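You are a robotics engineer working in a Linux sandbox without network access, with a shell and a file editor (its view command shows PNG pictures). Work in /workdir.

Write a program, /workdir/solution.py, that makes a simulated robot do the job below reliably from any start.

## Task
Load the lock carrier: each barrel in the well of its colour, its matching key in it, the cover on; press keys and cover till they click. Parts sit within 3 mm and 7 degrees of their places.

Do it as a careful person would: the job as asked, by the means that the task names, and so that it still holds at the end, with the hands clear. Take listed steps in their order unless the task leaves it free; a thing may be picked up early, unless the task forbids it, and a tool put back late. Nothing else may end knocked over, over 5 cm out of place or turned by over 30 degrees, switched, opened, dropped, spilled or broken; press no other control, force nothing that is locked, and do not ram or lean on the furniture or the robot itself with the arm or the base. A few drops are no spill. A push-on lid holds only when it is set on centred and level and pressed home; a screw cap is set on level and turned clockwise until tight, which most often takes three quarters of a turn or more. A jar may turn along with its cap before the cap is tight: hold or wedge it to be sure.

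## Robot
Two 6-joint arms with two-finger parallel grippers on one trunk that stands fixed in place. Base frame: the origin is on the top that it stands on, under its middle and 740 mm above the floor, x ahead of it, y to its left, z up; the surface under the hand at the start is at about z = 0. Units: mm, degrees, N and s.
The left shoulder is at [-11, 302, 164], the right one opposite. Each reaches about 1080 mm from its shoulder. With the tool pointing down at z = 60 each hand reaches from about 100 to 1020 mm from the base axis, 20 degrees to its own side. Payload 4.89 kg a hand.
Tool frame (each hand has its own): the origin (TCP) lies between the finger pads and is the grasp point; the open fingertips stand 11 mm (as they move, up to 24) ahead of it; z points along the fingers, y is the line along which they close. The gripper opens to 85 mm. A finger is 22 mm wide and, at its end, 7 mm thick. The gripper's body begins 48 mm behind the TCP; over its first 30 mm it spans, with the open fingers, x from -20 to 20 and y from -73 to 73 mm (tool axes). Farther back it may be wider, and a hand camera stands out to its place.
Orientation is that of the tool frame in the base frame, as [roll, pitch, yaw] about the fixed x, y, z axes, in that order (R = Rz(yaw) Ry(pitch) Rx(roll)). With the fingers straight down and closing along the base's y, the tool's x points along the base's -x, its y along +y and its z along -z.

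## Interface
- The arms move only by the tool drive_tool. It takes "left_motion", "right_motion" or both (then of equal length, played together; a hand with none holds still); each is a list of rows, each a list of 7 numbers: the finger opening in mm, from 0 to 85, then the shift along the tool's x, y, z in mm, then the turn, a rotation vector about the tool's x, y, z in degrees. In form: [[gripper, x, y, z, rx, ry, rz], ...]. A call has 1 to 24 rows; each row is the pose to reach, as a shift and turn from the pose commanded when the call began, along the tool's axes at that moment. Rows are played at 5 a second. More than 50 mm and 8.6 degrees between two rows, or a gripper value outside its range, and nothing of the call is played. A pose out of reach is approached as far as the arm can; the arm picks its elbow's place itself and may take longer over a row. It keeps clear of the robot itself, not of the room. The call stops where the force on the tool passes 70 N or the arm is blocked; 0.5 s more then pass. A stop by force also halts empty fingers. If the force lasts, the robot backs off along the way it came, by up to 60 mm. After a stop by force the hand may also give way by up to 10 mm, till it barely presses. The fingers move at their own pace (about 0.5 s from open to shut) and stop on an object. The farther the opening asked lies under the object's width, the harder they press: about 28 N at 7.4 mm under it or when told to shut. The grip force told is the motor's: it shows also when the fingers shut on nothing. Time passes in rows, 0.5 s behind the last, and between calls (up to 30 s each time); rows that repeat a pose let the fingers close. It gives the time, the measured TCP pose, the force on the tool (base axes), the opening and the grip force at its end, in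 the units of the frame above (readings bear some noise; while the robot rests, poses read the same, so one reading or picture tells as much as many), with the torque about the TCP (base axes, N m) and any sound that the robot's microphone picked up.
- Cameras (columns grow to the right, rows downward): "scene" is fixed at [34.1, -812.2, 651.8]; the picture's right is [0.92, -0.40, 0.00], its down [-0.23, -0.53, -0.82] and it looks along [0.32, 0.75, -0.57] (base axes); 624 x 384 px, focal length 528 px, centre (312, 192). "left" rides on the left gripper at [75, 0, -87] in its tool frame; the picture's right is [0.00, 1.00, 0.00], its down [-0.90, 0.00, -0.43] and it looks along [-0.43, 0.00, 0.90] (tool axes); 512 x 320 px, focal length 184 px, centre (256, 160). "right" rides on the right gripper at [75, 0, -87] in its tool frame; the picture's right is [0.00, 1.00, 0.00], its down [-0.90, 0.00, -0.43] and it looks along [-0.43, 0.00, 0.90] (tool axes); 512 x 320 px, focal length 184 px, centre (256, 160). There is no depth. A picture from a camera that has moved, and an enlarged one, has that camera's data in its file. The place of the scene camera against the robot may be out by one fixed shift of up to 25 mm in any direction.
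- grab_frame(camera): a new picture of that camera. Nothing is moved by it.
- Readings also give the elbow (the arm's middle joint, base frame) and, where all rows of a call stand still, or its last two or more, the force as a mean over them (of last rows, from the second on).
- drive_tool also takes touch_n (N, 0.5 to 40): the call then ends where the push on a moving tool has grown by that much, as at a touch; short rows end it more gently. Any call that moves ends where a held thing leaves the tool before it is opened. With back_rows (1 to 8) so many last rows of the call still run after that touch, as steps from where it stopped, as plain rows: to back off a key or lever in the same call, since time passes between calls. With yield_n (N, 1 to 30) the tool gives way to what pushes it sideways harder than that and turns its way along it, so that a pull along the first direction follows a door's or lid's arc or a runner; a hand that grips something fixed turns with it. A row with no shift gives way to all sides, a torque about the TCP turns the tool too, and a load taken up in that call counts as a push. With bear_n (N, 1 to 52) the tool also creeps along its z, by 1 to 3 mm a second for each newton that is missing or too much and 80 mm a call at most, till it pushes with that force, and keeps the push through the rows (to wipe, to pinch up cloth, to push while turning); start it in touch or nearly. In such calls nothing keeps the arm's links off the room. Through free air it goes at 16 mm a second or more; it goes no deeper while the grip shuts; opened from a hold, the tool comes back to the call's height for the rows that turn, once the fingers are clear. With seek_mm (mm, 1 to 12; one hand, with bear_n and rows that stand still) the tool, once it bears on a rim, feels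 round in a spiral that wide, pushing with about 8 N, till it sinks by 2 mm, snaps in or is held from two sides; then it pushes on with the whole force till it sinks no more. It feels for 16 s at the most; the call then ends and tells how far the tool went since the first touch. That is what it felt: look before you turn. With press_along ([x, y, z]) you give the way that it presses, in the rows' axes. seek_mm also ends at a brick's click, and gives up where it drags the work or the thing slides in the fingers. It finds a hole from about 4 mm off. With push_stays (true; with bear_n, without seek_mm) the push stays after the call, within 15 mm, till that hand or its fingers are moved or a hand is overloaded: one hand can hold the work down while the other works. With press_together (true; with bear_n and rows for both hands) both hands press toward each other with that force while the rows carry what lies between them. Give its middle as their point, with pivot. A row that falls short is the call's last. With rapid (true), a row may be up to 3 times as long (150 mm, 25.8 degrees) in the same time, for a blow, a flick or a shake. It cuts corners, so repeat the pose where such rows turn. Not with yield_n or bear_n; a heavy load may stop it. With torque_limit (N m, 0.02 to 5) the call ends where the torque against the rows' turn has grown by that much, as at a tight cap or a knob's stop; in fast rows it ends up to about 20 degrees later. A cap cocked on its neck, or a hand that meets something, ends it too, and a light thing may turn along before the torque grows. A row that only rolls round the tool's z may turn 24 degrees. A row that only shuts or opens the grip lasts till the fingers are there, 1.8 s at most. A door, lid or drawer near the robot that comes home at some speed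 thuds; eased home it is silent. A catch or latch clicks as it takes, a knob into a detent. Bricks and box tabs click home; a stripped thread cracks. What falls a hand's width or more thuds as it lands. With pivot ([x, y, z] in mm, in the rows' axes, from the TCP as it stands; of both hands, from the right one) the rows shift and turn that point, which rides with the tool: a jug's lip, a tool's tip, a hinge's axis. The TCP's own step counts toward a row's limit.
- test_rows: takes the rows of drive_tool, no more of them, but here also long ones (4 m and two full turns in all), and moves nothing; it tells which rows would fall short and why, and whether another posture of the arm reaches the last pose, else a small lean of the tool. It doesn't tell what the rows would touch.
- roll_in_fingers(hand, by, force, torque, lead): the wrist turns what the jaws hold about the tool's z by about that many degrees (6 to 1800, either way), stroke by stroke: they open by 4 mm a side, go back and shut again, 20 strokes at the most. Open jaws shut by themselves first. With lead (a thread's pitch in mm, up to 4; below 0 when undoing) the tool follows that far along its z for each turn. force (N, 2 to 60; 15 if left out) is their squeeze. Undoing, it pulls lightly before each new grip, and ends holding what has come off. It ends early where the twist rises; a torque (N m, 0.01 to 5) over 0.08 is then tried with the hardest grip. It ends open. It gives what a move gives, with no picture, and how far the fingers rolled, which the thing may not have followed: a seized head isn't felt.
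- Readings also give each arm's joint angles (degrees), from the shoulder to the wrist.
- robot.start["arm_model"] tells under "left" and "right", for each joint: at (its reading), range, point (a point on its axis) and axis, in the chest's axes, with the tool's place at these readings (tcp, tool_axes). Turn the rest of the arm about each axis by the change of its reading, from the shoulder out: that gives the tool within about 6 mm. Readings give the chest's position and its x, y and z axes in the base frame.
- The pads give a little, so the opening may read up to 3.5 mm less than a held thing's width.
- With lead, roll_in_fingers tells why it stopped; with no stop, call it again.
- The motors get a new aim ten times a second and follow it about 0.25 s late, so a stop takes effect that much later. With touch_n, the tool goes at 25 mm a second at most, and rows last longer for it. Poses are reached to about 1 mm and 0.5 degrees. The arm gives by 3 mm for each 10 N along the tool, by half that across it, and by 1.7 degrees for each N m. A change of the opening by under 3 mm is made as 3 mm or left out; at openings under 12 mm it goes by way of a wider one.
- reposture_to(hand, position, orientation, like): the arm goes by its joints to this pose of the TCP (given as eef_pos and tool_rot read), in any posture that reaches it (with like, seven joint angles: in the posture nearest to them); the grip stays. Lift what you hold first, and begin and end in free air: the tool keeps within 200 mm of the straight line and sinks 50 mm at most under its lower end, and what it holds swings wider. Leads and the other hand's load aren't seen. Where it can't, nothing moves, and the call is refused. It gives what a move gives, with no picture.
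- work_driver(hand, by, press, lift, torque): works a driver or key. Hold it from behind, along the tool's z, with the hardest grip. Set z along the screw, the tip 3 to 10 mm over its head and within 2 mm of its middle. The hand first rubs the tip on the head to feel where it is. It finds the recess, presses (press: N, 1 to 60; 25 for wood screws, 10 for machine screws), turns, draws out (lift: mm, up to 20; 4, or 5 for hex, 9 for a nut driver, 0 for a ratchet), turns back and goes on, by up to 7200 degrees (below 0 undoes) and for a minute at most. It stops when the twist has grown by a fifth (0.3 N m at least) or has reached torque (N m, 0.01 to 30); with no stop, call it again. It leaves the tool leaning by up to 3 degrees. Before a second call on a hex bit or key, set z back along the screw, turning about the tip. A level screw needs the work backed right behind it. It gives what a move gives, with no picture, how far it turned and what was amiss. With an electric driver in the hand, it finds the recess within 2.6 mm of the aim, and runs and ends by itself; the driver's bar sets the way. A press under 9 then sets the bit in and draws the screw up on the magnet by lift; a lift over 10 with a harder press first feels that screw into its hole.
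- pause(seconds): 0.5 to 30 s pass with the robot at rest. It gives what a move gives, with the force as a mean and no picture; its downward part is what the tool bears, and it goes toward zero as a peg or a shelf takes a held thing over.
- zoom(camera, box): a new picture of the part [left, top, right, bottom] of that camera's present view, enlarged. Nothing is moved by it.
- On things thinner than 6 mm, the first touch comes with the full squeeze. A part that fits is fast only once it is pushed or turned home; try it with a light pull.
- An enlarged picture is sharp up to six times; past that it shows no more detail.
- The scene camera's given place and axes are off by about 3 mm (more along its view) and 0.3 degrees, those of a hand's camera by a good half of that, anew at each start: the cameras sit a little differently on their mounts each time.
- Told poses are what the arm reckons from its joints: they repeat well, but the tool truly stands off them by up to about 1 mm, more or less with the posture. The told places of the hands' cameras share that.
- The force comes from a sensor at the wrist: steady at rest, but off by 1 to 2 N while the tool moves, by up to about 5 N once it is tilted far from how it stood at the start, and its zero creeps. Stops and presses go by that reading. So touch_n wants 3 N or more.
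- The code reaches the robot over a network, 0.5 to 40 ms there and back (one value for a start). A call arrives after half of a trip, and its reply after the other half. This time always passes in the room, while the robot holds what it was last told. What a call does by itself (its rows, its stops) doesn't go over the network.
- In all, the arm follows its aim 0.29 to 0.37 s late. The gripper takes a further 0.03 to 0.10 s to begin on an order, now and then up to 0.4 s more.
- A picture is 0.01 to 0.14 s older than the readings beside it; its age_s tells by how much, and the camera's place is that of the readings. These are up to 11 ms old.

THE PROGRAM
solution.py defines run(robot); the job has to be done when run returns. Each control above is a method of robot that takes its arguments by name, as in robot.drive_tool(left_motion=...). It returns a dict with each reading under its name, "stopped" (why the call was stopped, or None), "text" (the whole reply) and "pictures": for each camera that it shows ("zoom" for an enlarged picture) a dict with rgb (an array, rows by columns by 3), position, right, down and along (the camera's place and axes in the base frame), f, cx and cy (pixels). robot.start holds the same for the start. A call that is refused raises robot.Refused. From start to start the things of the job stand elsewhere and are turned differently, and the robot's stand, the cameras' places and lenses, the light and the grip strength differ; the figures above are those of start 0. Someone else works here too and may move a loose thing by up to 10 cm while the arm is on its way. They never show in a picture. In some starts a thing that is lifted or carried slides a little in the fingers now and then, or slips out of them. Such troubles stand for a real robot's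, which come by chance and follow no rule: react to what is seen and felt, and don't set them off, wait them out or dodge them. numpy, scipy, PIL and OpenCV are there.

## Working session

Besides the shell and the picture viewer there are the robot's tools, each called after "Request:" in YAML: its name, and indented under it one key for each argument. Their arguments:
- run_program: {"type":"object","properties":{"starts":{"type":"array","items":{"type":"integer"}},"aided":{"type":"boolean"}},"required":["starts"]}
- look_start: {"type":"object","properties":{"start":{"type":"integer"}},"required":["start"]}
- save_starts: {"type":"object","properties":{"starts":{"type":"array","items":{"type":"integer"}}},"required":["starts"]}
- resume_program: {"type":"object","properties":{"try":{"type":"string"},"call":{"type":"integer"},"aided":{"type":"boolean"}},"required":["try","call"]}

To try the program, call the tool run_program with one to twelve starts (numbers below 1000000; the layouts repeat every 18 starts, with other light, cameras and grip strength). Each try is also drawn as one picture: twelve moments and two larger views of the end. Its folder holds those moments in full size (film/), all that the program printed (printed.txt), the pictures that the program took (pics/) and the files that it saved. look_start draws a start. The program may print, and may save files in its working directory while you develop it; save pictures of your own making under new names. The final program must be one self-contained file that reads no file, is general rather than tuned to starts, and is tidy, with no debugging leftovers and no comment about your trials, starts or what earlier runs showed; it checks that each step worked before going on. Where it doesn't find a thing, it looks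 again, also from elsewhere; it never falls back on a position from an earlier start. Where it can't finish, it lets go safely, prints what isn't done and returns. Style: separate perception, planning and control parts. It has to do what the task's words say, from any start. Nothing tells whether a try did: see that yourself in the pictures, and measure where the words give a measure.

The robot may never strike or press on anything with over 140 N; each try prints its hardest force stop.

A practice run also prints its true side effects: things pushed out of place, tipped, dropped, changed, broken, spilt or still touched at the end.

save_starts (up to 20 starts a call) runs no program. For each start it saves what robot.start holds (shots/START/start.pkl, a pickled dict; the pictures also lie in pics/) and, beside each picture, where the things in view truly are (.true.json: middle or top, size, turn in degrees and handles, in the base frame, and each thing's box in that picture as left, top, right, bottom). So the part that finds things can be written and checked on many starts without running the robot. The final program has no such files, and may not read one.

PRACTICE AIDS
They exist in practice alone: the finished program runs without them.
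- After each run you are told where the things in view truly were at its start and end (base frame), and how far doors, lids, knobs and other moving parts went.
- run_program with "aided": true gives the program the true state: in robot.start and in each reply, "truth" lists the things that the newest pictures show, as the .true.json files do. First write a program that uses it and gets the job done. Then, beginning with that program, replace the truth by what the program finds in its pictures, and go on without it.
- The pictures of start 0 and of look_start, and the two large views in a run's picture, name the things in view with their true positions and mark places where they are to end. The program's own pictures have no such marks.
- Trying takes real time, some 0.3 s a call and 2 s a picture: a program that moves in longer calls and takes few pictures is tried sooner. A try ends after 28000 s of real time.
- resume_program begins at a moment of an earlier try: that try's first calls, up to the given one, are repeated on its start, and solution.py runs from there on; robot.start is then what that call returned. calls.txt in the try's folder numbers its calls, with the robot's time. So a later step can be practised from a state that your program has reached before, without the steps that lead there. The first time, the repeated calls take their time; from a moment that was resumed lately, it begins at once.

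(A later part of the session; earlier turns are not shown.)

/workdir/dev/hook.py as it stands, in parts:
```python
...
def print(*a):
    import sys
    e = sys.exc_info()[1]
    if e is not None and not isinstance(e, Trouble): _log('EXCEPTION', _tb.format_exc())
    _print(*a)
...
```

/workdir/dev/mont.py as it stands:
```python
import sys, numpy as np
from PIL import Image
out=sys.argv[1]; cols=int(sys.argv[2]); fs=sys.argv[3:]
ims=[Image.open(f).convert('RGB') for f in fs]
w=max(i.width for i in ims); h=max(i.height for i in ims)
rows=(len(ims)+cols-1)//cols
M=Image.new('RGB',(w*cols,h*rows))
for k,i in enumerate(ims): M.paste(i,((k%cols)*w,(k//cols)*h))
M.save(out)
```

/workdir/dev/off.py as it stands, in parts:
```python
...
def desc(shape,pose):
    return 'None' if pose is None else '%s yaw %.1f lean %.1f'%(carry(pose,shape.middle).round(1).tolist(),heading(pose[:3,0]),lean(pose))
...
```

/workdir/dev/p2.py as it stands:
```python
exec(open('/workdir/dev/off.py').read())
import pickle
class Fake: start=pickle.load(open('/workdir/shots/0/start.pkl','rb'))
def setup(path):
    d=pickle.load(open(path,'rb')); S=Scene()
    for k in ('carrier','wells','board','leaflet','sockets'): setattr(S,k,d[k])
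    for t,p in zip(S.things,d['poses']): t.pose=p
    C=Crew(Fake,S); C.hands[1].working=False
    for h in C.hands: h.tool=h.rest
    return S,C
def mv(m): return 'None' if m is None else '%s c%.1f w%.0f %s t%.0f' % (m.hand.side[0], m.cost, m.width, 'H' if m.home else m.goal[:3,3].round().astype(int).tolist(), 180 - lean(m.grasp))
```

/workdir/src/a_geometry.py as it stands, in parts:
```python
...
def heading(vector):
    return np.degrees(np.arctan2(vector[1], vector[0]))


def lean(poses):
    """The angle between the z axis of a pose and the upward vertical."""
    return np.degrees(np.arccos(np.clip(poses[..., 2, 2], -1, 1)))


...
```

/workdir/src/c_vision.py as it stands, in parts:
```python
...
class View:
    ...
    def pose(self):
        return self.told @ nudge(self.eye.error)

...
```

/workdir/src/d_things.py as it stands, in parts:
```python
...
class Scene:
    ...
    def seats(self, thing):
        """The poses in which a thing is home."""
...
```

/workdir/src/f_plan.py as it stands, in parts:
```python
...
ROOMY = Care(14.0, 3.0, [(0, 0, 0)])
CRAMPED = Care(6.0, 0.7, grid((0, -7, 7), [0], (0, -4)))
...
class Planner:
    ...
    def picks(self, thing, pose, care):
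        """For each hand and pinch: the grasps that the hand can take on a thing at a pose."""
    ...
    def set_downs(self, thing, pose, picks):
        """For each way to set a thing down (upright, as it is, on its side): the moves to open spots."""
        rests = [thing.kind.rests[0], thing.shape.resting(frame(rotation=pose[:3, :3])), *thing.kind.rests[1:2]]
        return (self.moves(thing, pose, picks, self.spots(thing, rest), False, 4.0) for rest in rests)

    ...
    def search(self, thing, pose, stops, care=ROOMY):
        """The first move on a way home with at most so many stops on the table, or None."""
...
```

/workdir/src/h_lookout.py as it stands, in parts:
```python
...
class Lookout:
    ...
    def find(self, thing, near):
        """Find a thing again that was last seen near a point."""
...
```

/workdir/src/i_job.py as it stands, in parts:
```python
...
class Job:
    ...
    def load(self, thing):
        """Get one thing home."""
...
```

```bash
cd /workdir; for s in 117 102 114; do echo == $s; grep -B5 "TROUBLE .*held thing" runs/019_start$s/log.txt | grep "plan\|grip\|TROUBLE\|held\b\|place" | grep -v STOPPED | cut -c1-140 | sed 's/the commanded.*//'; done; echo; grep -h -B3 -A2 "test_rows" runs/019_start11[46]/log.txt | grep -v error | cut -c1-200 | head -24; grep -B6 -A6 "fell short" runs/019_start105/log.txt | cut -c1-150
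```

```text
== 117
[65 t122] plan red barrel right cost 15.8 w 33 home False tilt-in-thing 60 goal [420.0, 90.0, 9.0] tool lean 60 cpu 10.1
[70 t141]   grip 0 w 32.9 moved [0.0, 0.0, 0.3] f [1.1, -0.4, 2.8]
[75 t150] TROUBLE the right arm stopped in row 4 (right hand): the held thing left the tool; 
[88 t181]   place red barrel 0.65 [420.9, 49.9, 12.0] yaw -63 lean 103 seat -
[88 t181] plan red barrel left cost 14.2 w 33 home False tilt-in-thing 60 goal [210.0, 150.0, 9.0] tool lean 60 cpu 8.9
[93 t197]   grip 0 w 32.4 moved [0.1, -0.6, 0.1] f [-0.8, 1.5, 4.0]
[95 t200] TROUBLE the left arm stopped in row 5 (left hand): the held thing left the tool; 
[175 t415]   place blue barrel 0.75 [318.0, 142.8, 29.5] yaw -179 lean 0 seat -
[175 t415] plan blue barrel left cost 4.8 w 33 home True tilt-in-thing 0 goal [180.0, -124.0, 16.0] tool lean 0 cpu 1.9
[180 t423]   grip 0 w 32.9 moved [0.2, -0.0, 0.2] f [-0.6, 0.6, 2.0]
[181 t424] TROUBLE the left arm stopped in row 6 (left hand): the held thing left the tool; 
[191 t435]   place blue barrel 0.75 [320.4, 139.4, 29.5] yaw -176 lean 0 seat -
[191 t435] plan blue barrel left cost 4.4 w 33 home True tilt-in-thing 0 goal [180.0, -124.0, 16.0] tool lean 0 cpu 2.0
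[196 t443]   grip 0 w 32.9 moved [0.1, -0.0, 0.2] f [-0.4, 0.2, 1.1]
[197 t444] TROUBLE the left arm stopped in row 5 (left hand): the held thing left the tool; 
[258 t538] plan yellow barrel left cost 11.8 w 33 home False tilt-in-thing 45 goal [330.0, 0.0, 0.0] tool lean 45 cpu 13.1
[263 t560]   grip 0 w 32.9 moved [0.1, 0.1, 0.0] f [-1.1, 2.0, 3.6]
[265 t564] TROUBLE the left arm stopped in row 6 (left hand): the held thing left the tool; 
[298 t649]   place yellow barrel 0.73 [300.0, -0.6, 20.5] yaw 180 lean 0 seat -
[298 t649] plan yellow barrel left cost 4.4 w 33 home True tilt-in-thing 0 goal [250.0, -110.0, 16.0] tool lean 0 cpu 2.1
[303 t662]   grip 0 w 32.9 moved [0.1, -0.1, 0.1] f [-0.3, 0.4, 1.7]
[304 t664] TROUBLE the left arm stopped in row 5 (left hand): the held thing left the tool; 
== 102
[366 t514]   place cover 0.76 [289.7, 241.9, 37.0] yaw 178 lean 90 seat -
[366 t514] plan cover left cost 10.2 w 70 home False tilt-in-thing 75 goal [300.0, 180.0, 9.0] tool lean 75 cpu 15.3
[371 t536]   grip 0 w 70.0 moved [-0.2, 0.4, 0.1] f [-0.2, 0.8, 0.5]
[373 t539] TROUBLE the left arm stopped in row 6 (left hand): the held thing left the tool; 
[383 t563]   place cover 0.56 [280.4, 282.5, 37.0] yaw -177 lean 90 seat -
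[383 t563] plan cover left cost 13.6 w 70 home False tilt-in-thing 90 goal [300.0, 180.0, 9.0] tool lean 90 cpu 11.8
[388 t584]   grip 0 w 70.0 moved [-0.1, 0.2, -0.2] f [-0.8, 0.3, 1.0]
[390 t587] TROUBLE the left arm stopped in row 5 (left hand): the held thing left the tool; 
== 114
[214 t457]   place purple barrel 0.78 [380.9, -6.2, 20.5] yaw -145 lean 0 seat -
[214 t457] plan purple barrel right cost 3.5 w 33 home True tilt-in-thing 0 goal [205.0, -135.0, 16.0] tool lean 0 cpu 2.0
[219 t466]   grip 0 w 32.8 moved [0.3, 0.1, 0.1] f [0.0, 0.7, 0.6]
[221 t468] TROUBLE the right arm stopped in row 4 (right hand): the held thing left the tool; 

[62 t138]   place red barrel 0.80 [219.6, 272.9, 29.5] yaw 115 lean 0 seat -
[62 t138] plan red barrel left cost 2.1 w 17 home True tilt-in-thing 0 goal [188.0, -55.0, 16.0] tool lean 0 cpu 1.4
[63 t138]   test_rows left hand would fall short: row 2 (row 2: the arm would meet the robot's body; short by 13.0 mm and 0.0 degrees; another posture of the arm reaches the last pose)
[63 t138] TROUBLE the left arm finds no way
[63 t138] plan red barrel left cost 4.3 w 17 home True tilt-in-thing 15 goal [188.0, -55.0, 16.0] tool lean 15 cpu 1.4
--
[137 t241] plan yellow barrel right cost 12.1 w 33 home False tilt-in-thing 90 goal [219.0, 72.0, 7.0] tool lean 10 cpu 34.8
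[151 t290]   calibrate 3 [-0.44, -1.89, -0.66, 0.15, -0.04, -0.01] 0.11
[151 t290]   carrier [267.7, -14.5, 17.0] yaw 26 lean 0 [-0.0, 1.0, 0.1]
[152 t290]   test_rows right hand would fall short: row 22 (row 22: the arm would meet the other arm; short by 37.0 mm and 0.0 degrees; no clear posture reaches the last pose from here; it does
[153 t290]   test_rows right hand would fall short: row 22 (row 22: the arm would meet the other arm; short by 37.0 mm and 0.0 degrees; no clear posture reaches the last pose from here; it does
[154 t290]   test_rows right hand would fall short: row 22 (row 22: the arm would meet the other arm; short by 37.0 mm and 0.0 degrees; no clear posture reaches the last pose from here; it does
[155 t290]   test_rows right hand would fall short: row 22 (row 22: the arm would meet the other arm; short by 37.0 mm and 0.0 degrees; no clear posture reaches the last pose from here; it does
[156 t290]   test_rows right hand would fall short: row 22 (row 22: the arm would meet the other arm; short by 37.0 mm and 0.0 degrees; no clear posture reaches the last pose from here; it does
[157 t290]   test_rows right hand would fall short: row 22 (row 22: the arm would meet the other arm; short by 37.0 mm and 0.0 degrees; no clear posture reaches the last pose from here; it does
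[158 t290]   test_rows right hand would fall short: row 22 (row 22: the arm would meet the other arm; short by 36.0 mm and 0.0 degrees; no clear posture reaches the last pose from here; it does
[159 t290]   test_rows right hand would fall short: row 22 (row 22: the arm would meet the other arm; short by 36.0 mm and 0.0 degrees; no clear posture reaches the last pose from here; it does
[159 t290] TROUBLE the right arm finds no way
[159 t290] plan yellow barrel right cost 10.9 w 33 home False tilt-in-thing 105 goal [219.0, 72.0, 7.0] tool lean 18 cpu 34.5
[486 t857]   feel True off [-0.1, 0.0, 7.3] rot [0.1, -0.0, -0.1] f [0.7, 0.3, -1.4] w 14.1 clicks 6
[487 t859]   press 14 {} moved [0.6, 0.5, -0.4] f [-1.0, -3.3, 13.0] clicks 6
[488 t861]   press 24 {} moved [0.6, 0.6, -0.5] f [-2.6, -4.3, 23.0] clicks 6
[489 t863]   heard snap
[489 t863]   press 34 {} moved [-0.1, -0.6, -1.1] f [-5.1, -7.7, 31.4] clicks 7
[490 t865]   grip 21 w 21.7 moved [-0.0, -0.5, -0.8] f [0.4, 0.1, 0.3]
[491 t867] TROUBLE the right arm fell short
[495 t870]       fit_seated error [-0.1, 0.7, -0.2] lean 0/0
[495 t870]   place cover 0.83 [218.9, -8.3, 62.8] yaw -139 lean 0 seat [0.0, -0.1, 0.3, -0.1, 0.1, -0.0]
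```

```bash
cd /workdir; cat > dev/s1.py <<'E'
import glob,re,sys,collections
tot=collections.Counter(); drop=collections.Counter(); slid=collections.Counter()
for f in sorted(sum((glob.glob(f'runs/{r}_start*/log.txt') for r in sys.argv[1:]),[])):
    seq=[]
    for l in open(f):
        m=re.search(r'grip 0 w ([\d.]+)',l)
        if m: seq.append([round(float(m[1])),''])
        elif seq and 'TROUBLE' in l and ('held thing' in l or 'slipped' in l): seq[-1][1]='!'
        elif seq and 'SLID' in l and not seq[-1][1]: seq[-1][1]='~'
    for w,e in seq: tot[w]+=1; drop[w]+=e=='!'; slid[w]+=e=='~'
    print(f.split('/')[1],' '.join(f'{w}{e}' for w,e in seq))
print({w:(tot[w],drop[w],slid[w]) for w in sorted(tot)})
E
python dev/s1.py 015 016 017 019
```

```text
015_start0 17 17!
015_start2 17 33 33 17 17 33 33 22
016_start10 17 33 33 33 33 33 22 22 22 22 23
016_start3 17 33 33 17 17 33 22 22 22 22 7 22 23 22 70 14 14
017_start0 17 33~ 33~ 33 33 33 22 22 22 22 22 22 70 14
017_start1 17 17~ 33 33 17 33 22 22 22 22 22 22 22 70 14 14 14
017_start10 17 33 33 33 33 33 22 22 22 22 22 22~ 14
017_start11 17 33 33 33 33 33 22 22 22 22~ 22 22
017_start4 17 33~ 33 33 33 33 33 22 22~ 22 22 22 22 70 14
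017_start5 17 32 33 33 33 32 32 33 33~ 22 22 22~ 22~ 22~ 22 70! 70 14
019_start101 17 33 33 33 33 33 22 22 22 22~ 22 22 75! 70~ 14
019_start102 17 33 33 33 33 33 22 22 22 22 22 22~ 70! 70! 0 70 14
019_start103 17 33 33 33 33 33 22 22 22 22 22 22 70 14
019_start104 17
019_start105 33 17 33 33 32 33 33 33 33 22 22 22 22 22 22 70 14
019_start109 17 17 17 33 17 33 22 22~ 22 22 22 22 22 70 14
019_start110 17~ 33 33 17 17! 17~ 33 33 33~ 22 22~ 22 22 22~ 22~ 14
019_start111 17 33 33 17 33 33 22 22 22 22~ 22 22 70 14 14
019_start114 33 33 17 33 33 33 33! 33 33 22 22 22 22 22 22 70 14~
019_start115 17
019_start116 17 33 33 32 33 33 33 33 22 22 22 22 22 22 70
019_start117 33! 32! 41 33 17 33! 33! 33 33 33! 33 33! 33 33~ 17 22 22 22 22~ 22 22 70 14
{0: (1, 0, 0), 7: (1, 0, 0), 14: (19, 0, 1), 17: (37, 2, 3), 22: (109, 0, 14), 23: (2, 0, 0), 32: (6, 1, 0), 33: (99, 6, 6), 41: (1, 0, 0), 70: (17, 3, 1), 75: (1, 1, 0)}
```

```bash
cd /workdir; cat > dev/p14.py <<'E'
exec(open('/workdir/dev/p2.py').read())
S,C=setup(sys.argv[1]); P=C.planner; k=int(sys.argv[2])
for t in S.things[:k]: t.pose=S.seats(t)[0]; t.seated=True
t=S.things[k]; print(desc(t.shape,t.pose), 'up in thing',t.pose[2,:3].round(2), S.leaflet[:2,3], heading(S.leaflet[:3,0]))
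for care in (ROOMY,CRAMPED):
    t0=time.time(); picks=P.picks(t,t.pose,care); print('picks %.1f'%(time.time()-t0))
    for h,room,g in picks:
        if len(g.tools): print(h.side,round(g.width),[(int(180-lean(t.pose@x)),int(180-lean(x)),round(c)) for x,c in zip(g.tools,g.costs)][:12])
    t0=time.time()
    for moves in P.set_downs(t,t.pose,picks): print(len(moves),[mv(m) for m in moves[:4]],'%.1f'%(time.time()-t0))
E
python dev/p14.py runs/019_start115/scene.pkl 1; python dev/p14.py runs/019_start104/scene.pkl 1
```

```text
[458.7, 27.8, 7.0] yaw 71.9 lean 90.0 up in thing [-0.98  0.18 -0.  ] [ 495.30957311 -166.31113155] -1.4399563218009588
picks 0.4
left 33 [(18, 105, 9), (10, 89, 5), (10, 89, 6), (18, 105, 10)]
left 33 [(29, 120, 11), (14, 105, 6), (0, 89, 5), (15, 74, 6), (0, 89, 5), (14, 105, 6), (29, 120, 8)]
left 41 [(40, 90, 16)]
right 33 [(18, 105, 11), (10, 89, 7), (10, 89, 8), (18, 105, 11)]
right 33 [(29, 120, 13), (14, 105, 8), (0, 89, 7), (15, 74, 8), (0, 89, 7), (14, 105, 8), (29, 120, 10), (44, 135, 15)]
right 41 [(40, 90, 18)]
0 [] 0.7
1412 ['l c5.6 w33 [426, -41, 7] t90', 'l c5.8 w33 [405, -74, 7] t90', 'l c5.9 w33 [435, -46, 7] t90', 'l c5.9 w33 [416, 20, 7] t90'] 4.3
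0 [] 4.9
picks 1.4
left 33 [(18, 105, 9), (18, 105, 12), (18, 105, 11), (18, 105, 11), (18, 105, 11), (18, 105, 11), (10, 89, 5), (10, 89, 6), (10, 89, 7), (10, 89, 7), (10, 89, 6), (10, 89, 7)]
left 33 [(29, 120, 11), (29, 120, 12), (29, 120, 12), (29, 120, 14), (29, 120, 12), (29, 120, 13), (14, 105, 6), (14, 105, 7), (14, 105, 7), (14, 105, 9), (14, 105, 7), (14, 105, 7)]
left 41 [(19, 90, 14), (4, 90, 12), (4, 90, 12), (10, 90, 11), (10, 90, 12), (10, 90, 12), (10, 90, 12), (25, 90, 10), (25, 90, 11), (25, 90, 11), (25, 90, 12), (25, 90, 12)]
right 33 [(18, 105, 11), (18, 105, 14), (18, 105, 13), (18, 105, 13), (18, 105, 13), (18, 105, 13), (10, 89, 7), (10, 89, 8), (10, 89, 9), (10, 89, 9), (10, 89, 8), (10, 89, 9)]
right 33 [(44, 135, 24), (44, 135, 21), (44, 135, 24), (29, 120, 13), (29, 120, 13), (29, 120, 14), (29, 120, 16), (29, 120, 14), (29, 120, 15), (14, 105, 8), (14, 105, 8), (14, 105, 9)]
right 41 [(19, 90, 16), (4, 90, 14), (4, 90, 15), (10, 90, 13), (10, 90, 14), (10, 90, 15), (10, 90, 14), (25, 90, 13), (25, 90, 14), (25, 90, 14), (25, 90, 14), (25, 90, 15)]
0 [] 3.9
11815 ['l c5.6 w33 [426, -41, 7] t90', 'l c5.8 w33 [405, -74, 7] t90', 'l c5.9 w33 [435, -46, 7] t90', 'l c5.9 w33 [416, 20, 7] t90'] 32.5
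0 [] 36.1
[164.6, 147.6, 7.0] yaw -94.0 lean 90.0 up in thing [-0.98  0.18 -0.  ] [488.22264108  12.79659283] 0.20136438402582518
picks 0.3
left 33 [(18, 105, 10), (18, 105, 9)]
left 33 [(29, 120, 12), (14, 105, 6), (0, 89, 5), (15, 74, 7), (60, 29, 12), (15, 74, 7), (0, 89, 5), (14, 105, 6), (29, 120, 9)]
right 33 [(18, 105, 11), (10, 89, 7), (10, 89, 7), (18, 105, 11)]
right 33 [(29, 120, 14), (14, 105, 8), (0, 89, 7), (15, 74, 8), (15, 74, 8), (0, 89, 7), (14, 105, 7), (29, 120, 11)]
74 ['l c14.5 w33 [300, 90, 9] t30', 'l c14.6 w33 [300, 90, 9] t30', 'l c14.6 w33 [330, 90, 9] t30', 'l c14.7 w33 [330, 90, 9] t30'] 0.9
1752 ['l c6.1 w33 [230, -1, 7] t90', 'l c6.3 w33 [222, 17, 7] t90', 'l c6.3 w33 [230, -31, 7] t90', 'l c6.3 w33 [230, -1, 7] t90'] 6.8
0 [] 7.4
picks 0.9
left 33 [(18, 105, 10), (18, 105, 12), (18, 105, 11), (18, 105, 11), (18, 105, 11), (18, 105, 11), (18, 105, 9), (18, 105, 12), (18, 105, 11), (18, 105, 11), (18, 105, 11), (18, 105, 11)]
left 33 [(29, 120, 12), (29, 120, 13), (29, 120, 13), (29, 120, 15), (29, 120, 16), (14, 105, 6), (14, 105, 7), (14, 105, 7), (14, 105, 9), (14, 105, 7), (14, 105, 8), (0, 89, 5)]
right 33 [(18, 105, 11), (18, 105, 14), (18, 105, 13), (18, 105, 13), (18, 105, 13), (18, 105, 13), (10, 89, 7), (10, 89, 8), (10, 89, 9), (10, 89, 9), (10, 89, 9), (10, 89, 9)]
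right 33 [(29, 120, 14), (29, 120, 15), (29, 120, 15), (29, 120, 17), (29, 120, 17), (14, 105, 8), (14, 105, 9), (14, 105, 9), (14, 105, 11), (14, 105, 9), (14, 105, 10), (0, 89, 7)]
446 ['l c14.5 w33 [300, 90, 9] t30', 'l c14.6 w33 [300, 90, 9] t30', 'l c14.6 w33 [330, 90, 9] t30', 'l c14.7 w33 [330, 90, 9] t30'] 3.7
10355 ['l c6.0 w33 [230, -1, 7] t90', 'l c6.2 w33 [222, 17, 7] t90', 'l c6.2 w33 [230, -31, 7] t90', 'l c6.2 w33 [230, -1, 7] t90'] 35.9
0 [] 38.1
```

```bash
cd /workdir; ls runs/019_start115/film; python dev/mont.py /tmp/m.png 2 runs/019_start115/film/11_*.png runs/019_start104/film/11_*.png
```

```text
00_0s.png
01_16s.png
02_37s.png
03_52s.png
04_70s.png
05_81s.png
06_104s.png
07_115s.png
08_199s.png
09_251s.png
10_364s.png
11_415s.png
```

```bash
cd /workdir; cat > solution.py <<'E'
def run(robot):
    print({k:v for k,v in robot.start.items() if k not in('pictures','truth','text','arm_model')})
    rows=[[21,0,0,-z,0,0,0] for z in (10,20,25,25,25)]
    print(robot.test_rows(left_motion=rows)['text'])
    r=robot.drive_tool(left_motion=rows); print(r['text'][:900])
E
```

```text
(no output)
```

Request:
resume_program:
  try: "runs/019_start111"
  call: 423

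```text
start 111: the program ran to its end; ended at 621 s after 2 calls; force stops 0; side effects: none; picture: runs/020_start111/film.png
truly, at the start (base frame, mm): lock carrier middle [233.0, -111.0, 17.0], turned -81.0 degrees; red lock barrel middle [406.0, -3.0, 21.0], turned 11.0 degrees; blue lock barrel middle [377.0, 134.0, 30.0], turned 109.0 degrees; green lock barrel middle [412.0, 66.0, 30.0], turned -56.0 degrees; yellow lock barrel middle [254.0, 136.0, 30.0], turned 16.0 degrees; purple lock barrel middle [309.0, 115.0, 30.0], turned 142.0 degrees; white lock barrel middle [333.0, 3.0, 21.0], turned -48.0 degrees; yellow door key middle [347.0, -349.0, 32.0], turned -79.0 degrees; clear carrier cover middle [193.0, 215.0, 37.0], turned -14.0 degrees; lock carrier leaflet middle [591.0, -87.0, 133.0], turned -87.0 degrees; heavy stapler lever middle [811.0, 100.0, 370.0], turned to -0.0 degrees (shut 0.0, open 72.0); comb binder lever middle [820.0, -630.0, 382.0], turned to -0.0 degrees (shut 0.0, open 72.0); staple strip middle [830.0, 100.0, 240.0], turned 90.0 degrees; staple strip middle [840.0, -21.0, 148.0], turned 90.0 degrees; staple strip middle [840.0, -1.0, 148.0], turned 90.0 degrees; binding comb middle [809.0, -200.0, 150.0], turned 90.0 degrees
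truly, at the end (base frame, mm): lock carrier middle [233.0, -111.0, 17.0], turned -81.0 degrees; red lock barrel middle [219.0, -23.0, 37.0], turned -81.0 degrees; blue lock barrel middle [224.0, -58.0, 37.0], turned -81.0 degrees; green lock barrel middle [230.0, -94.0, 37.0], turned -82.0 degrees; white lock barrel middle [247.0, -200.0, 37.0], turned -81.0 degrees; clear carrier cover middle [233.0, -111.0, 63.0], turned 99.0 degrees; key board middle [288.0, -338.0, 15.0], turned -79.0 degrees; barrel board middle [296.0, 139.0, 5.0], turned -90.0 degrees; lock carrier leaflet middle [591.0, -87.0, 133.0], turned -87.0 degrees
truly, parts that move: heavy stapler lever turns from 0 (shut) to 72 (open) degrees: -0 at the start, -0 to -0 on the way, -0 at the end; comb binder lever turns from 0 (shut) to 72 (open) degrees: -0 at the start, -0 to -0 on the way, -0 at the end
{'stopped': None, 't': 619.5, 'left_eef_pos': [232.9, -111.7, 117.5], 'left_tool_rot': [179.7, -0.3, 98.7], 'left_force': [0.4, 0.2, -0.7], 'left_mean force': [0.59, 0.18, -0.64], 'left_ft_torque': [-0.01, 0.06, 0.01], 'left_gripper_width': 21.3, 'left_grasp_force': 0.0, 'left_joint angles': [58.3, 15.7, 0.0, 107.3, 122.8, 90.4, -23.0], 'left_elbow': [115.2, 318.9, 573.0], 'right_eef_pos': [231.1, -136.5, 765.9], 'right_tool_rot': [-179.9, 29.8, -145.2], 'right_force': [-0.5, 0.0, -0.2], 'right_mean force': [-0.51, -0.12, 0.01], 'right_ft_torque': [-0.03, -0.06, -0.03], 'right_gripper_width': 85.1, 'right_grasp_force': 0.1, 'right_joint angles': [35.2, -11.8, 0.0, 39.7, 57.7, 90.3, 0.4], 'right_elbow': [-15.1, -465.0, 580.0], "left joints allow a turn about the tool's z of": [150.0, -190.0], 'chest position': [-0.0, -0.1, 164.0], 'chest axes': [[1.0, 0.0, 0.0], [0.0, 1.0, 0.0], [0.0, 0.0, 1.0]]}
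every row is in reach
t: 621.2
left_eef_pos: [232.4, -112.6, 128.7]
left_tool_rot: [179.7, -0.3, 98.7]
left_force: [0.6, 0.6, -0.6]
left_mean force: [0.63, 0.74, -0.58]
left_ft_torque: [-0.04, 0.07, 0.0]
left_gripper_width: 21.3
left_grasp_force: 0.0
left_joint angles: [58.4, 15.0, 0.0, 106.3, 121.1, 90.4, -22.9]
left_elbow: [112.0, 322.8, 575.1]
right_eef_pos: [231.1, -136.5, 765.9]
right_tool_rot: [-179.9, 29.8, -145.2]
right_force: [-0.4, -0.2, 0.1]
right_mean force: [-0.52, -0.08, -0.01]
right_ft_torque: [-0.03, -0.04, -0.02]
right_gripper_width: 85.1
right_grasp_force: 0.0
right_joint angles: [35.2, -11.8, 0.0, 39.7, 57.7, 90.3, 0.3]
right_elbow: [-15.1, -465.0, 580.0]
left joints allow a turn about the tool's z of: [150.0, -190.0]
chest position: [-0.0, -0.1, 164.0]
chest axes: [[1.0, 0.0, 0.0], [0.0, 1.0, 0.0], [0.0, 0.0, 1.0]]
```

```bash
cd /workdir; cat > solution.py <<'E'
def run(robot):
    def show(r): print(r['t'],r['left_eef_pos'],r['left_force'],r['stopped'],'|',r['text'][r['text'].find('chest axes')+70:][:500],'|',r['text'][:r['text'].find('t: ')])
    rows=[[21,0,0,-z,0,0,0] for z in (10,20,25,25,25)]
    show(robot.drive_tool(left_motion=rows))
    show(robot.pause(seconds=1))
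    show(robot.drive_tool(left_motion=[[21,0,0,0,0,0,0]]*3))
    show(robot.drive_tool(left_motion=rows))
    show(robot.drive_tool(left_motion=rows))
E
```

```text
(no output)
```

Request:
resume_program:
  try: "runs/019_start111"
  call: 423

```text
start 111: the program ran to its end; ended at 627 s after 5 calls; force stops 0; side effects: none; picture: runs/021_start111/film.png
truly, at the start (base frame, mm): lock carrier middle [233.0, -111.0, 17.0], turned -81.0 degrees; red lock barrel middle [406.0, -3.0, 21.0], turned 11.0 degrees; blue lock barrel middle [377.0, 134.0, 30.0], turned 109.0 degrees; green lock barrel middle [412.0, 66.0, 30.0], turned -56.0 degrees; yellow lock barrel middle [254.0, 136.0, 30.0], turned 16.0 degrees; purple lock barrel middle [309.0, 115.0, 30.0], turned 142.0 degrees; white lock barrel middle [333.0, 3.0, 21.0], turned -48.0 degrees; yellow door key middle [347.0, -349.0, 32.0], turned -79.0 degrees; clear carrier cover middle [193.0, 215.0, 37.0], turned -14.0 degrees; lock carrier leaflet middle [591.0, -87.0, 133.0], turned -87.0 degrees; heavy stapler lever middle [811.0, 100.0, 370.0], turned to -0.0 degrees (shut 0.0, open 72.0); comb binder lever middle [820.0, -630.0, 382.0], turned to -0.0 degrees (shut 0.0, open 72.0); staple strip middle [830.0, 100.0, 240.0], turned 90.0 degrees; staple strip middle [840.0, -21.0, 148.0], turned 90.0 degrees; staple strip middle [840.0, -1.0, 148.0], turned 90.0 degrees; binding comb middle [809.0, -200.0, 150.0], turned 90.0 degrees
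truly, at the end (base frame, mm): lock carrier middle [233.0, -111.0, 17.0], turned -81.0 degrees; red lock barrel middle [219.0, -23.0, 37.0], turned -81.0 degrees; blue lock barrel middle [224.0, -58.0, 37.0], turned -81.0 degrees; green lock barrel middle [230.0, -94.0, 37.0], turned -82.0 degrees; yellow lock barrel middle [236.0, -129.0, 37.0], turned -81.0 degrees; white lock barrel middle [247.0, -200.0, 37.0], turned -81.0 degrees; red door key middle [227.0, -21.0, 59.0], turned -81.0 degrees; blue door key middle [232.0, -57.0, 59.0], turned -82.0 degrees; green door key middle [238.0, -93.0, 59.0], turned -81.0 degrees; white door key middle [255.0, -199.0, 59.0], turned -81.0 degrees; clear carrier cover middle [233.0, -111.0, 63.0], turned 99.0 degrees; key board middle [288.0, -338.0, 15.0], turned -79.0 degrees; barrel board middle [296.0, 139.0, 5.0], turned -90.0 degrees; lock carrier leaflet middle [591.0, -87.0, 133.0], turned -87.0 degrees
truly, parts that move: heavy stapler lever turns from 0 (shut) to 72 (open) degrees: -0 at the start, -0 to -0 on the way, -0 at the end; comb binder lever turns from 0 (shut) to 72 (open) degrees: -0 at the start, -0 to -0 on the way, -0 at the end
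621.2 [232.5, -112.4, 129.1] [0.5, 0.9, -0.7] None |  | 
622.7 [232.5, -112.4, 129.1] [0.5, 0.8, -0.7] None |  | 
623.9 [232.5, -112.4, 129.1] [0.5, 0.8, -0.6] None |  | 
625.6 [232.4, -112.7, 153.6] [0.9, -0.2, -0.8] None |  | 
627.2 [232.0, -113.3, 179.0] [1.2, -0.1, -0.7] None |  |
```

```bash
cd /workdir; cat > solution.py <<'E'
def run(robot):
    def show(r): print(r['t'],r['left_eef_pos'],r['left_force'],r['stopped'])
    show(robot.start)
    show(robot.drive_tool(left_motion=[[0,0,0,0,0,0,0]]*6,bear_n=2,press_along=[0,0,1]))
    show(robot.drive_tool(left_motion=[[21,0,0,0,0,0,0]]*3))
    rows=[[21,0,0,-z,0,0,0] for z in (10,20,25,25,25)]
    show(robot.drive_tool(left_motion=rows))
    show(robot.drive_tool(left_motion=rows))
E
```

```text
(no output)
```

Request:
resume_program:
  try: "runs/019_start111"
  call: 422

```text
start 111: the program ran to its end; ended at 625 s after 4 calls; force stops 0; side effects: none; picture: runs/022_start111/film.png
truly, at the start (base frame, mm): lock carrier middle [233.0, -111.0, 17.0], turned -81.0 degrees; red lock barrel middle [406.0, -3.0, 21.0], turned 11.0 degrees; blue lock barrel middle [377.0, 134.0, 30.0], turned 109.0 degrees; green lock barrel middle [412.0, 66.0, 30.0], turned -56.0 degrees; yellow lock barrel middle [254.0, 136.0, 30.0], turned 16.0 degrees; purple lock barrel middle [309.0, 115.0, 30.0], turned 142.0 degrees; white lock barrel middle [333.0, 3.0, 21.0], turned -48.0 degrees; yellow door key middle [347.0, -349.0, 32.0], turned -79.0 degrees; clear carrier cover middle [193.0, 215.0, 37.0], turned -14.0 degrees; lock carrier leaflet middle [591.0, -87.0, 133.0], turned -87.0 degrees; heavy stapler lever middle [811.0, 100.0, 370.0], turned to -0.0 degrees (shut 0.0, open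 72.0); comb binder lever middle [820.0, -630.0, 382.0], turned to -0.0 degrees (shut 0.0, open 72.0); staple strip middle [830.0, 100.0, 240.0], turned 90.0 degrees; staple strip middle [840.0, -21.0, 148.0], turned 90.0 degrees; staple strip middle [840.0, -1.0, 148.0], turned 90.0 degrees; binding comb middle [809.0, -200.0, 150.0], turned 90.0 degrees
truly, at the end (base frame, mm): lock carrier middle [233.0, -111.0, 17.0], turned -81.0 degrees; red lock barrel middle [219.0, -23.0, 37.0], turned -81.0 degrees; blue lock barrel middle [224.0, -58.0, 37.0], turned -81.0 degrees; green lock barrel middle [230.0, -94.0, 37.0], turned -82.0 degrees; white lock barrel middle [247.0, -200.0, 37.0], turned -81.0 degrees; clear carrier cover middle [233.0, -111.0, 63.0], turned 99.0 degrees; key board middle [288.0, -338.0, 15.0], turned -79.0 degrees; barrel board middle [296.0, 139.0, 5.0], turned -90.0 degrees; lock carrier leaflet middle [591.0, -87.0, 133.0], turned -87.0 degrees
truly, parts that move: heavy stapler lever turns from 0 (shut) to 72 (open) degrees: -0 at the start, -0 to -0 on the way, -0 at the end; comb binder lever turns from 0 (shut) to 72 (open) degrees: -0 at the start, -0 to -0 on the way, -0 at the end
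617.7 [232.9, -111.7, 117.5] [-1.5, 11.5, 31.4] None
619.5 [232.9, -111.7, 117.5] [2.7, 3.2, -0.3] None
621.4 [232.9, -111.7, 117.5] [0.6, 0.4, -0.4] None
623.0 [232.2, -112.6, 141.4] [1.2, 0.2, -0.1] None
624.6 [232.5, -113.2, 166.4] [0.6, 0.1, -0.5] None
```

```bash
cd /workdir; cat > solution.py <<'E'
def run(robot):
    def show(r): print(r['t'],r['left_eef_pos'],r['left_tool_rot'],r['left_joint angles'],r['left_force'],r['stopped'])
    show(robot.start); t=robot.start['text']; print(t[:t.find('t: ')], '...', t[t.find('chest axes')+60:][:400])
    show(robot.pause(seconds=1))
    rows=[[0,0,0,-z,0,0,0] for z in (10,20,25,25,25)]
    show(robot.drive_tool(left_motion=rows))
E
python - <<'E'
import glob,json
for f in sorted(glob.glob('/workdir/runs/019_start111/pics/*.json'))[-22:]:
    if 'true' in f: continue
    d=json.load(open(f)); print(f[-22:],d.get('position'),d.get('along'))
E
grep -n "" runs/019_start111/calls.txt | sed -n '380,392p'
```

```text
111/pics/389_zoom.json [242.8, -124.5, 243.5] [0.0668, -0.432, -0.8995]
111/pics/392_left.json [165.4, 106.6, 212.6] [0.0822, 0.3273, -0.9413]
111/pics/393_zoom.json [165.4, 106.6, 212.7] [0.0821, 0.3271, -0.9414]
111/pics/405_zoom.json [239.3, 177.6, 196.9] [-0.0015, 0.9426, -0.3341]
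111/pics/407_zoom.json [240.2, 176.7, 133.2] [-0.0013, 0.9426, -0.3342]
111/pics/416_left.json [212.7, 299.7, 279.4] [0.1855, 0.0012, -0.9826]
111/pics/417_zoom.json [212.7, 299.6, 279.4] [0.1853, 0.0014, -0.9827]
111/pics/418_zoom.json [212.7, 299.6, 279.4] [0.1854, 0.0014, -0.9827]
111/pics/428_zoom.json [226.6, -68.3, 350.8] [0.0215, -0.1713, -0.985]
111/pics/429_zoom.json [226.6, -68.3, 350.8] [0.0215, -0.1712, -0.985]
111/pics/440_left.json [361.5, -132.1, 449.9] [0.2682, -0.0074, -0.9634]
111/pics/441_zoom.json [361.5, -132.1, 449.9] [0.2682, -0.0074, -0.9634]
111/pics/442_zoom.json [361.5, -132.0, 449.9] [0.2683, -0.0074, -0.9634]
111/pics/443_zoom.json [361.5, -132.1, 449.9] [0.2683, -0.0074, -0.9633]
111/pics/446_left.json [352.7, -62.2, 264.5] [0.0179, -0.4352, -0.9002]
111/pics/447_zoom.json [352.7, -62.2, 264.5] [0.0179, -0.4352, -0.9002]
111/pics/457_zoom.json [220.7, -38.6, 335.3] [0.0668, -0.4219, -0.9042]
111/pics/458_zoom.json [220.8, -38.7, 335.3] [0.0669, -0.4219, -0.9042]
111/pics/461_zoom.json [220.7, -38.8, 233.0] [0.0668, -0.4222, -0.9041]
111/pics/462_zoom.json [220.7, -38.8, 233.0] [0.0668, -0.4221, -0.9041]
111/pics/472_zoom.json [129.0, -128.8, 281.4] [0.2629, 0.0435, -0.9638]
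111/pics/473_zoom.json [129.0, -128.8, 281.4] [0.2629, 0.0435, -0.9638]
380:380 562.7 s drive_tool
381:381 564.3 s drive_tool
382:382 566.4 s drive_tool
383:383 566.5 s test_rows
384:384 571.1 s drive_tool
385:385 571.2 s zoom
386:386 571.5 s zoom
387:387 573.8 s drive_tool
388:388 574.7 s test_rows
389:389 577.1 s drive_tool
390:390 578.1 s drive_tool
391:391 579.6 s drive_tool
392:392 581.2 s drive_tool
```

Request:
resume_program:
  try: "runs/019_start111"
  call: 387

```text
start 111: the program ran to its end; ended at 577 s after 2 calls; force stops 0; side effects: lock cover is still touched; picture: runs/023_start111/film.png
truly, at the start (base frame, mm): lock carrier middle [233.0, -111.0, 17.0], turned -81.0 degrees; red lock barrel middle [406.0, -3.0, 21.0], turned 11.0 degrees; blue lock barrel middle [377.0, 134.0, 30.0], turned 109.0 degrees; green lock barrel middle [412.0, 66.0, 30.0], turned -56.0 degrees; yellow lock barrel middle [254.0, 136.0, 30.0], turned 16.0 degrees; purple lock barrel middle [309.0, 115.0, 30.0], turned 142.0 degrees; white lock barrel middle [333.0, 3.0, 21.0], turned -48.0 degrees; yellow door key middle [347.0, -349.0, 32.0], turned -79.0 degrees; clear carrier cover middle [193.0, 215.0, 37.0], turned -14.0 degrees; lock carrier leaflet middle [591.0, -87.0, 133.0], turned -87.0 degrees; heavy stapler lever middle [811.0, 100.0, 370.0], turned to -0.0 degrees (shut 0.0, open 72.0); comb binder lever middle [820.0, -630.0, 382.0], turned to -0.0 degrees (shut 0.0, open 72.0); staple strip middle [830.0, 100.0, 240.0], turned 90.0 degrees; staple strip middle [840.0, -21.0, 148.0], turned 90.0 degrees; staple strip middle [840.0, -1.0, 148.0], turned 90.0 degrees; binding comb middle [809.0, -200.0, 150.0], turned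 90.0 degrees
truly, at the end (base frame, mm): lock carrier middle [233.0, -111.0, 17.0], turned -81.0 degrees; red lock barrel middle [219.0, -23.0, 37.0], turned -81.0 degrees; blue lock barrel middle [224.0, -57.0, 37.0], turned -81.0 degrees; green lock barrel middle [230.0, -94.0, 37.0], turned -82.0 degrees; clear carrier cover middle [240.0, -157.0, 128.0], turned 98.0 degrees; key board middle [288.0, -338.0, 15.0], turned -79.0 degrees; barrel board middle [296.0, 139.0, 5.0], turned -90.0 degrees; lock carrier leaflet middle [591.0, -87.0, 133.0], turned -87.0 degrees
truly, parts that move: heavy stapler lever turns from 0 (shut) to 72 (open) degrees: -0 at the start, -0 to -0 on the way, -0 at the end; comb binder lever turns from 0 (shut) to 72 (open) degrees: -0 at the start, -0 to -0 on the way, -0 at the end
573.8 [236.9, -129.3, 171.3] [179.9, -12.2, 97.9] [60.6, 20.3, 0.0, 89.9, 98.8, 94.5, -21.0] [3.3, -29.4, 50.2] None
 ... 04, 0.0001, 1.0]]
575.3 [236.9, -129.3, 171.2] [179.9, -12.3, 97.9] [60.7, 20.3, 0.0, 89.9, 98.7, 94.6, -21.0] [3.5, -29.4, 49.9] None
577.0 [236.0, -127.0, 173.0] [179.9, -13.0, 97.7] [60.7, 20.3, 0.0, 89.5, 97.7, 94.8, -21.1] [3.2, -13.3, 2.9] None
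```

```bash
cd /workdir; awk -F'[][ ]' -v a=374 -v b=400 '$2>=a && $2<=b' runs/019_start111/log.txt | cut -c1-165; cat dev/v1.py; python dev/v1.py runs/019_start111 385 386 2>&1 | tail -3
```

```text
[374 t555]       recognise error [-0.4, -0.6, -0.5] lean 0/0
[374 t555]   place cover 0.72 [239.6, 299.4, 46.5] yaw 180 lean 0 seat -
[375 t555]       recognise error [-0.4, -0.6, -0.5] lean 0/0
[375 t555]   place cover 0.71 [239.6, 299.4, 46.5] yaw -180 lean 0 seat -
[375 t555] plan cover left cost 0.4 w 14 home True tilt-in-thing 15 goal [232.0, -112.0, 16.0] tool lean 15 cpu 0.7
[379 t561]   feel False off [0.0, 0.2, -0.1] rot [0.1, 0.2, 0.2] f [1.7, -0.5, -0.7] w 28.3 clicks 6
[380 t563]   grip 0 w 14.1 moved [0.0, 0.1, 0.0] f [0.0, -0.3, 0.3]
[385 t571]   held cover 0.37  [-0.1, -0.3, -0.3, 0.0, -0.0, -1.3]
[385 t571]       fit_held error [-4.2, 20.4, -4.1] lean 0/36
[386 t571]   onward left cost 0.6 w 14 home True tilt-in-thing 15 goal [232.0, -112.0, 16.0] tool lean 15
[387 t574] TROUBLE the left arm fell short
[389 t577] TROUBLE the left arm fell short
[390 t578]   feel True off [-0.1, 0.4, 126.2] rot [0.3, -0.4, 0.0] f [1.8, -0.3, -2.0] w 14.1 clicks 6
[391 t580]   grip 21 w 21.3 moved [-1.0, 0.5, 1.1] f [2.1, -0.4, 0.3]
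[398 t587]       recognise error [-0.2, -0.4, -0.5] lean 0/0
[398 t587]   place cover 0.74 [356.8, -138.4, 46.5] yaw -88 lean 0 seat -
[399 t587] visited (np.float64(358.0), np.float64(-133.5), 0) board [295.8, 138.1, 4.5] yaw 90 lean 0 leaflet [494.0, -98.0] missing []
[399 t587] plan cover left cost 1.6 w 14 home True tilt-in-thing 0 goal [232.0, -112.0, 16.0] tool lean 0 cpu 0.8
exec(open('/workdir/dev/off.py').read())
R=recs(sys.argv[1]); calls=[int(x) for x in sys.argv[2:]]; ims=[]
for c in calls:
    r=[r for r in R if r['view']['call']==c][-1]; view,S,t=review_of(r)
    im=draw(view,[(t.shape,r['fit'][1])]); 
    if r['what']!='recognise':
        g=draw(view,[(t.shape,r['arg'])]); m=(g==(255,0,255)).all(-1); im[m]=(0,255,255)
    cv2.putText(im,'%d %s %.2f'%(c,r['what'],r['fit'][0]),(4,14),0,.5,(255,255,255),1); ims.append(im)
tile(ims,3,'/tmp/m.png')
    r=[r for r in R if r['view']['call']==c][-1]; view,S,t=review_of(r)
      ~~~~~~~~~~~~~~~~~~~~~~~~~~~~~~~~~~~~~~^^^^
IndexError: list index out of range
```

```bash
cd /workdir; sed -n 20,40p dev/off.py; python dev/v1.py runs/019_start111 385 416 2>&1 | tail -3
```

```text
    Image.fromarray(np.vstack([np.hstack(ims[k:k+cols]) for k in range(0,len(ims),cols)])).save(path)
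def desc(shape,pose):
    return 'None' if pose is None else '%s yaw %.1f lean %.1f'%(carry(pose,shape.middle).round(1).tolist(),heading(pose[:3,0]),lean(pose))
import pickle
def recs(run):
    R=pickle.load(open(run+'/rec.pkl','rb')); fs=sorted((f for f in glob.glob(run+'/pics/*.png') if not os.path.basename(f).startswith('000_')),key=lambda f:int(os.path.basename(f).split('_')[0]))
    for r in R: r['file']=fs[r['view']['n']] if r['view']['n']<len(fs) else None
    return R
def review_of(r):
    v=r['view']; e=Eye.__new__(Eye); e.__dict__.update(v['eye'])
    view=View(e,dict(v['meta'],rgb=np.asarray(Image.open(r['file']).convert('RGB'))),v['opening'])
    S=Scene(); d=r['state']
    for k in ('carrier','wells','board','leaflet','sockets'): setattr(S,k,d[k])
    for t,p,s,m in zip(S.things,d['poses'],d['seated'],d['merits']): t.pose,t.seated,t.merit=p,s,m
    return view,S,S.things[r['thing']]
```

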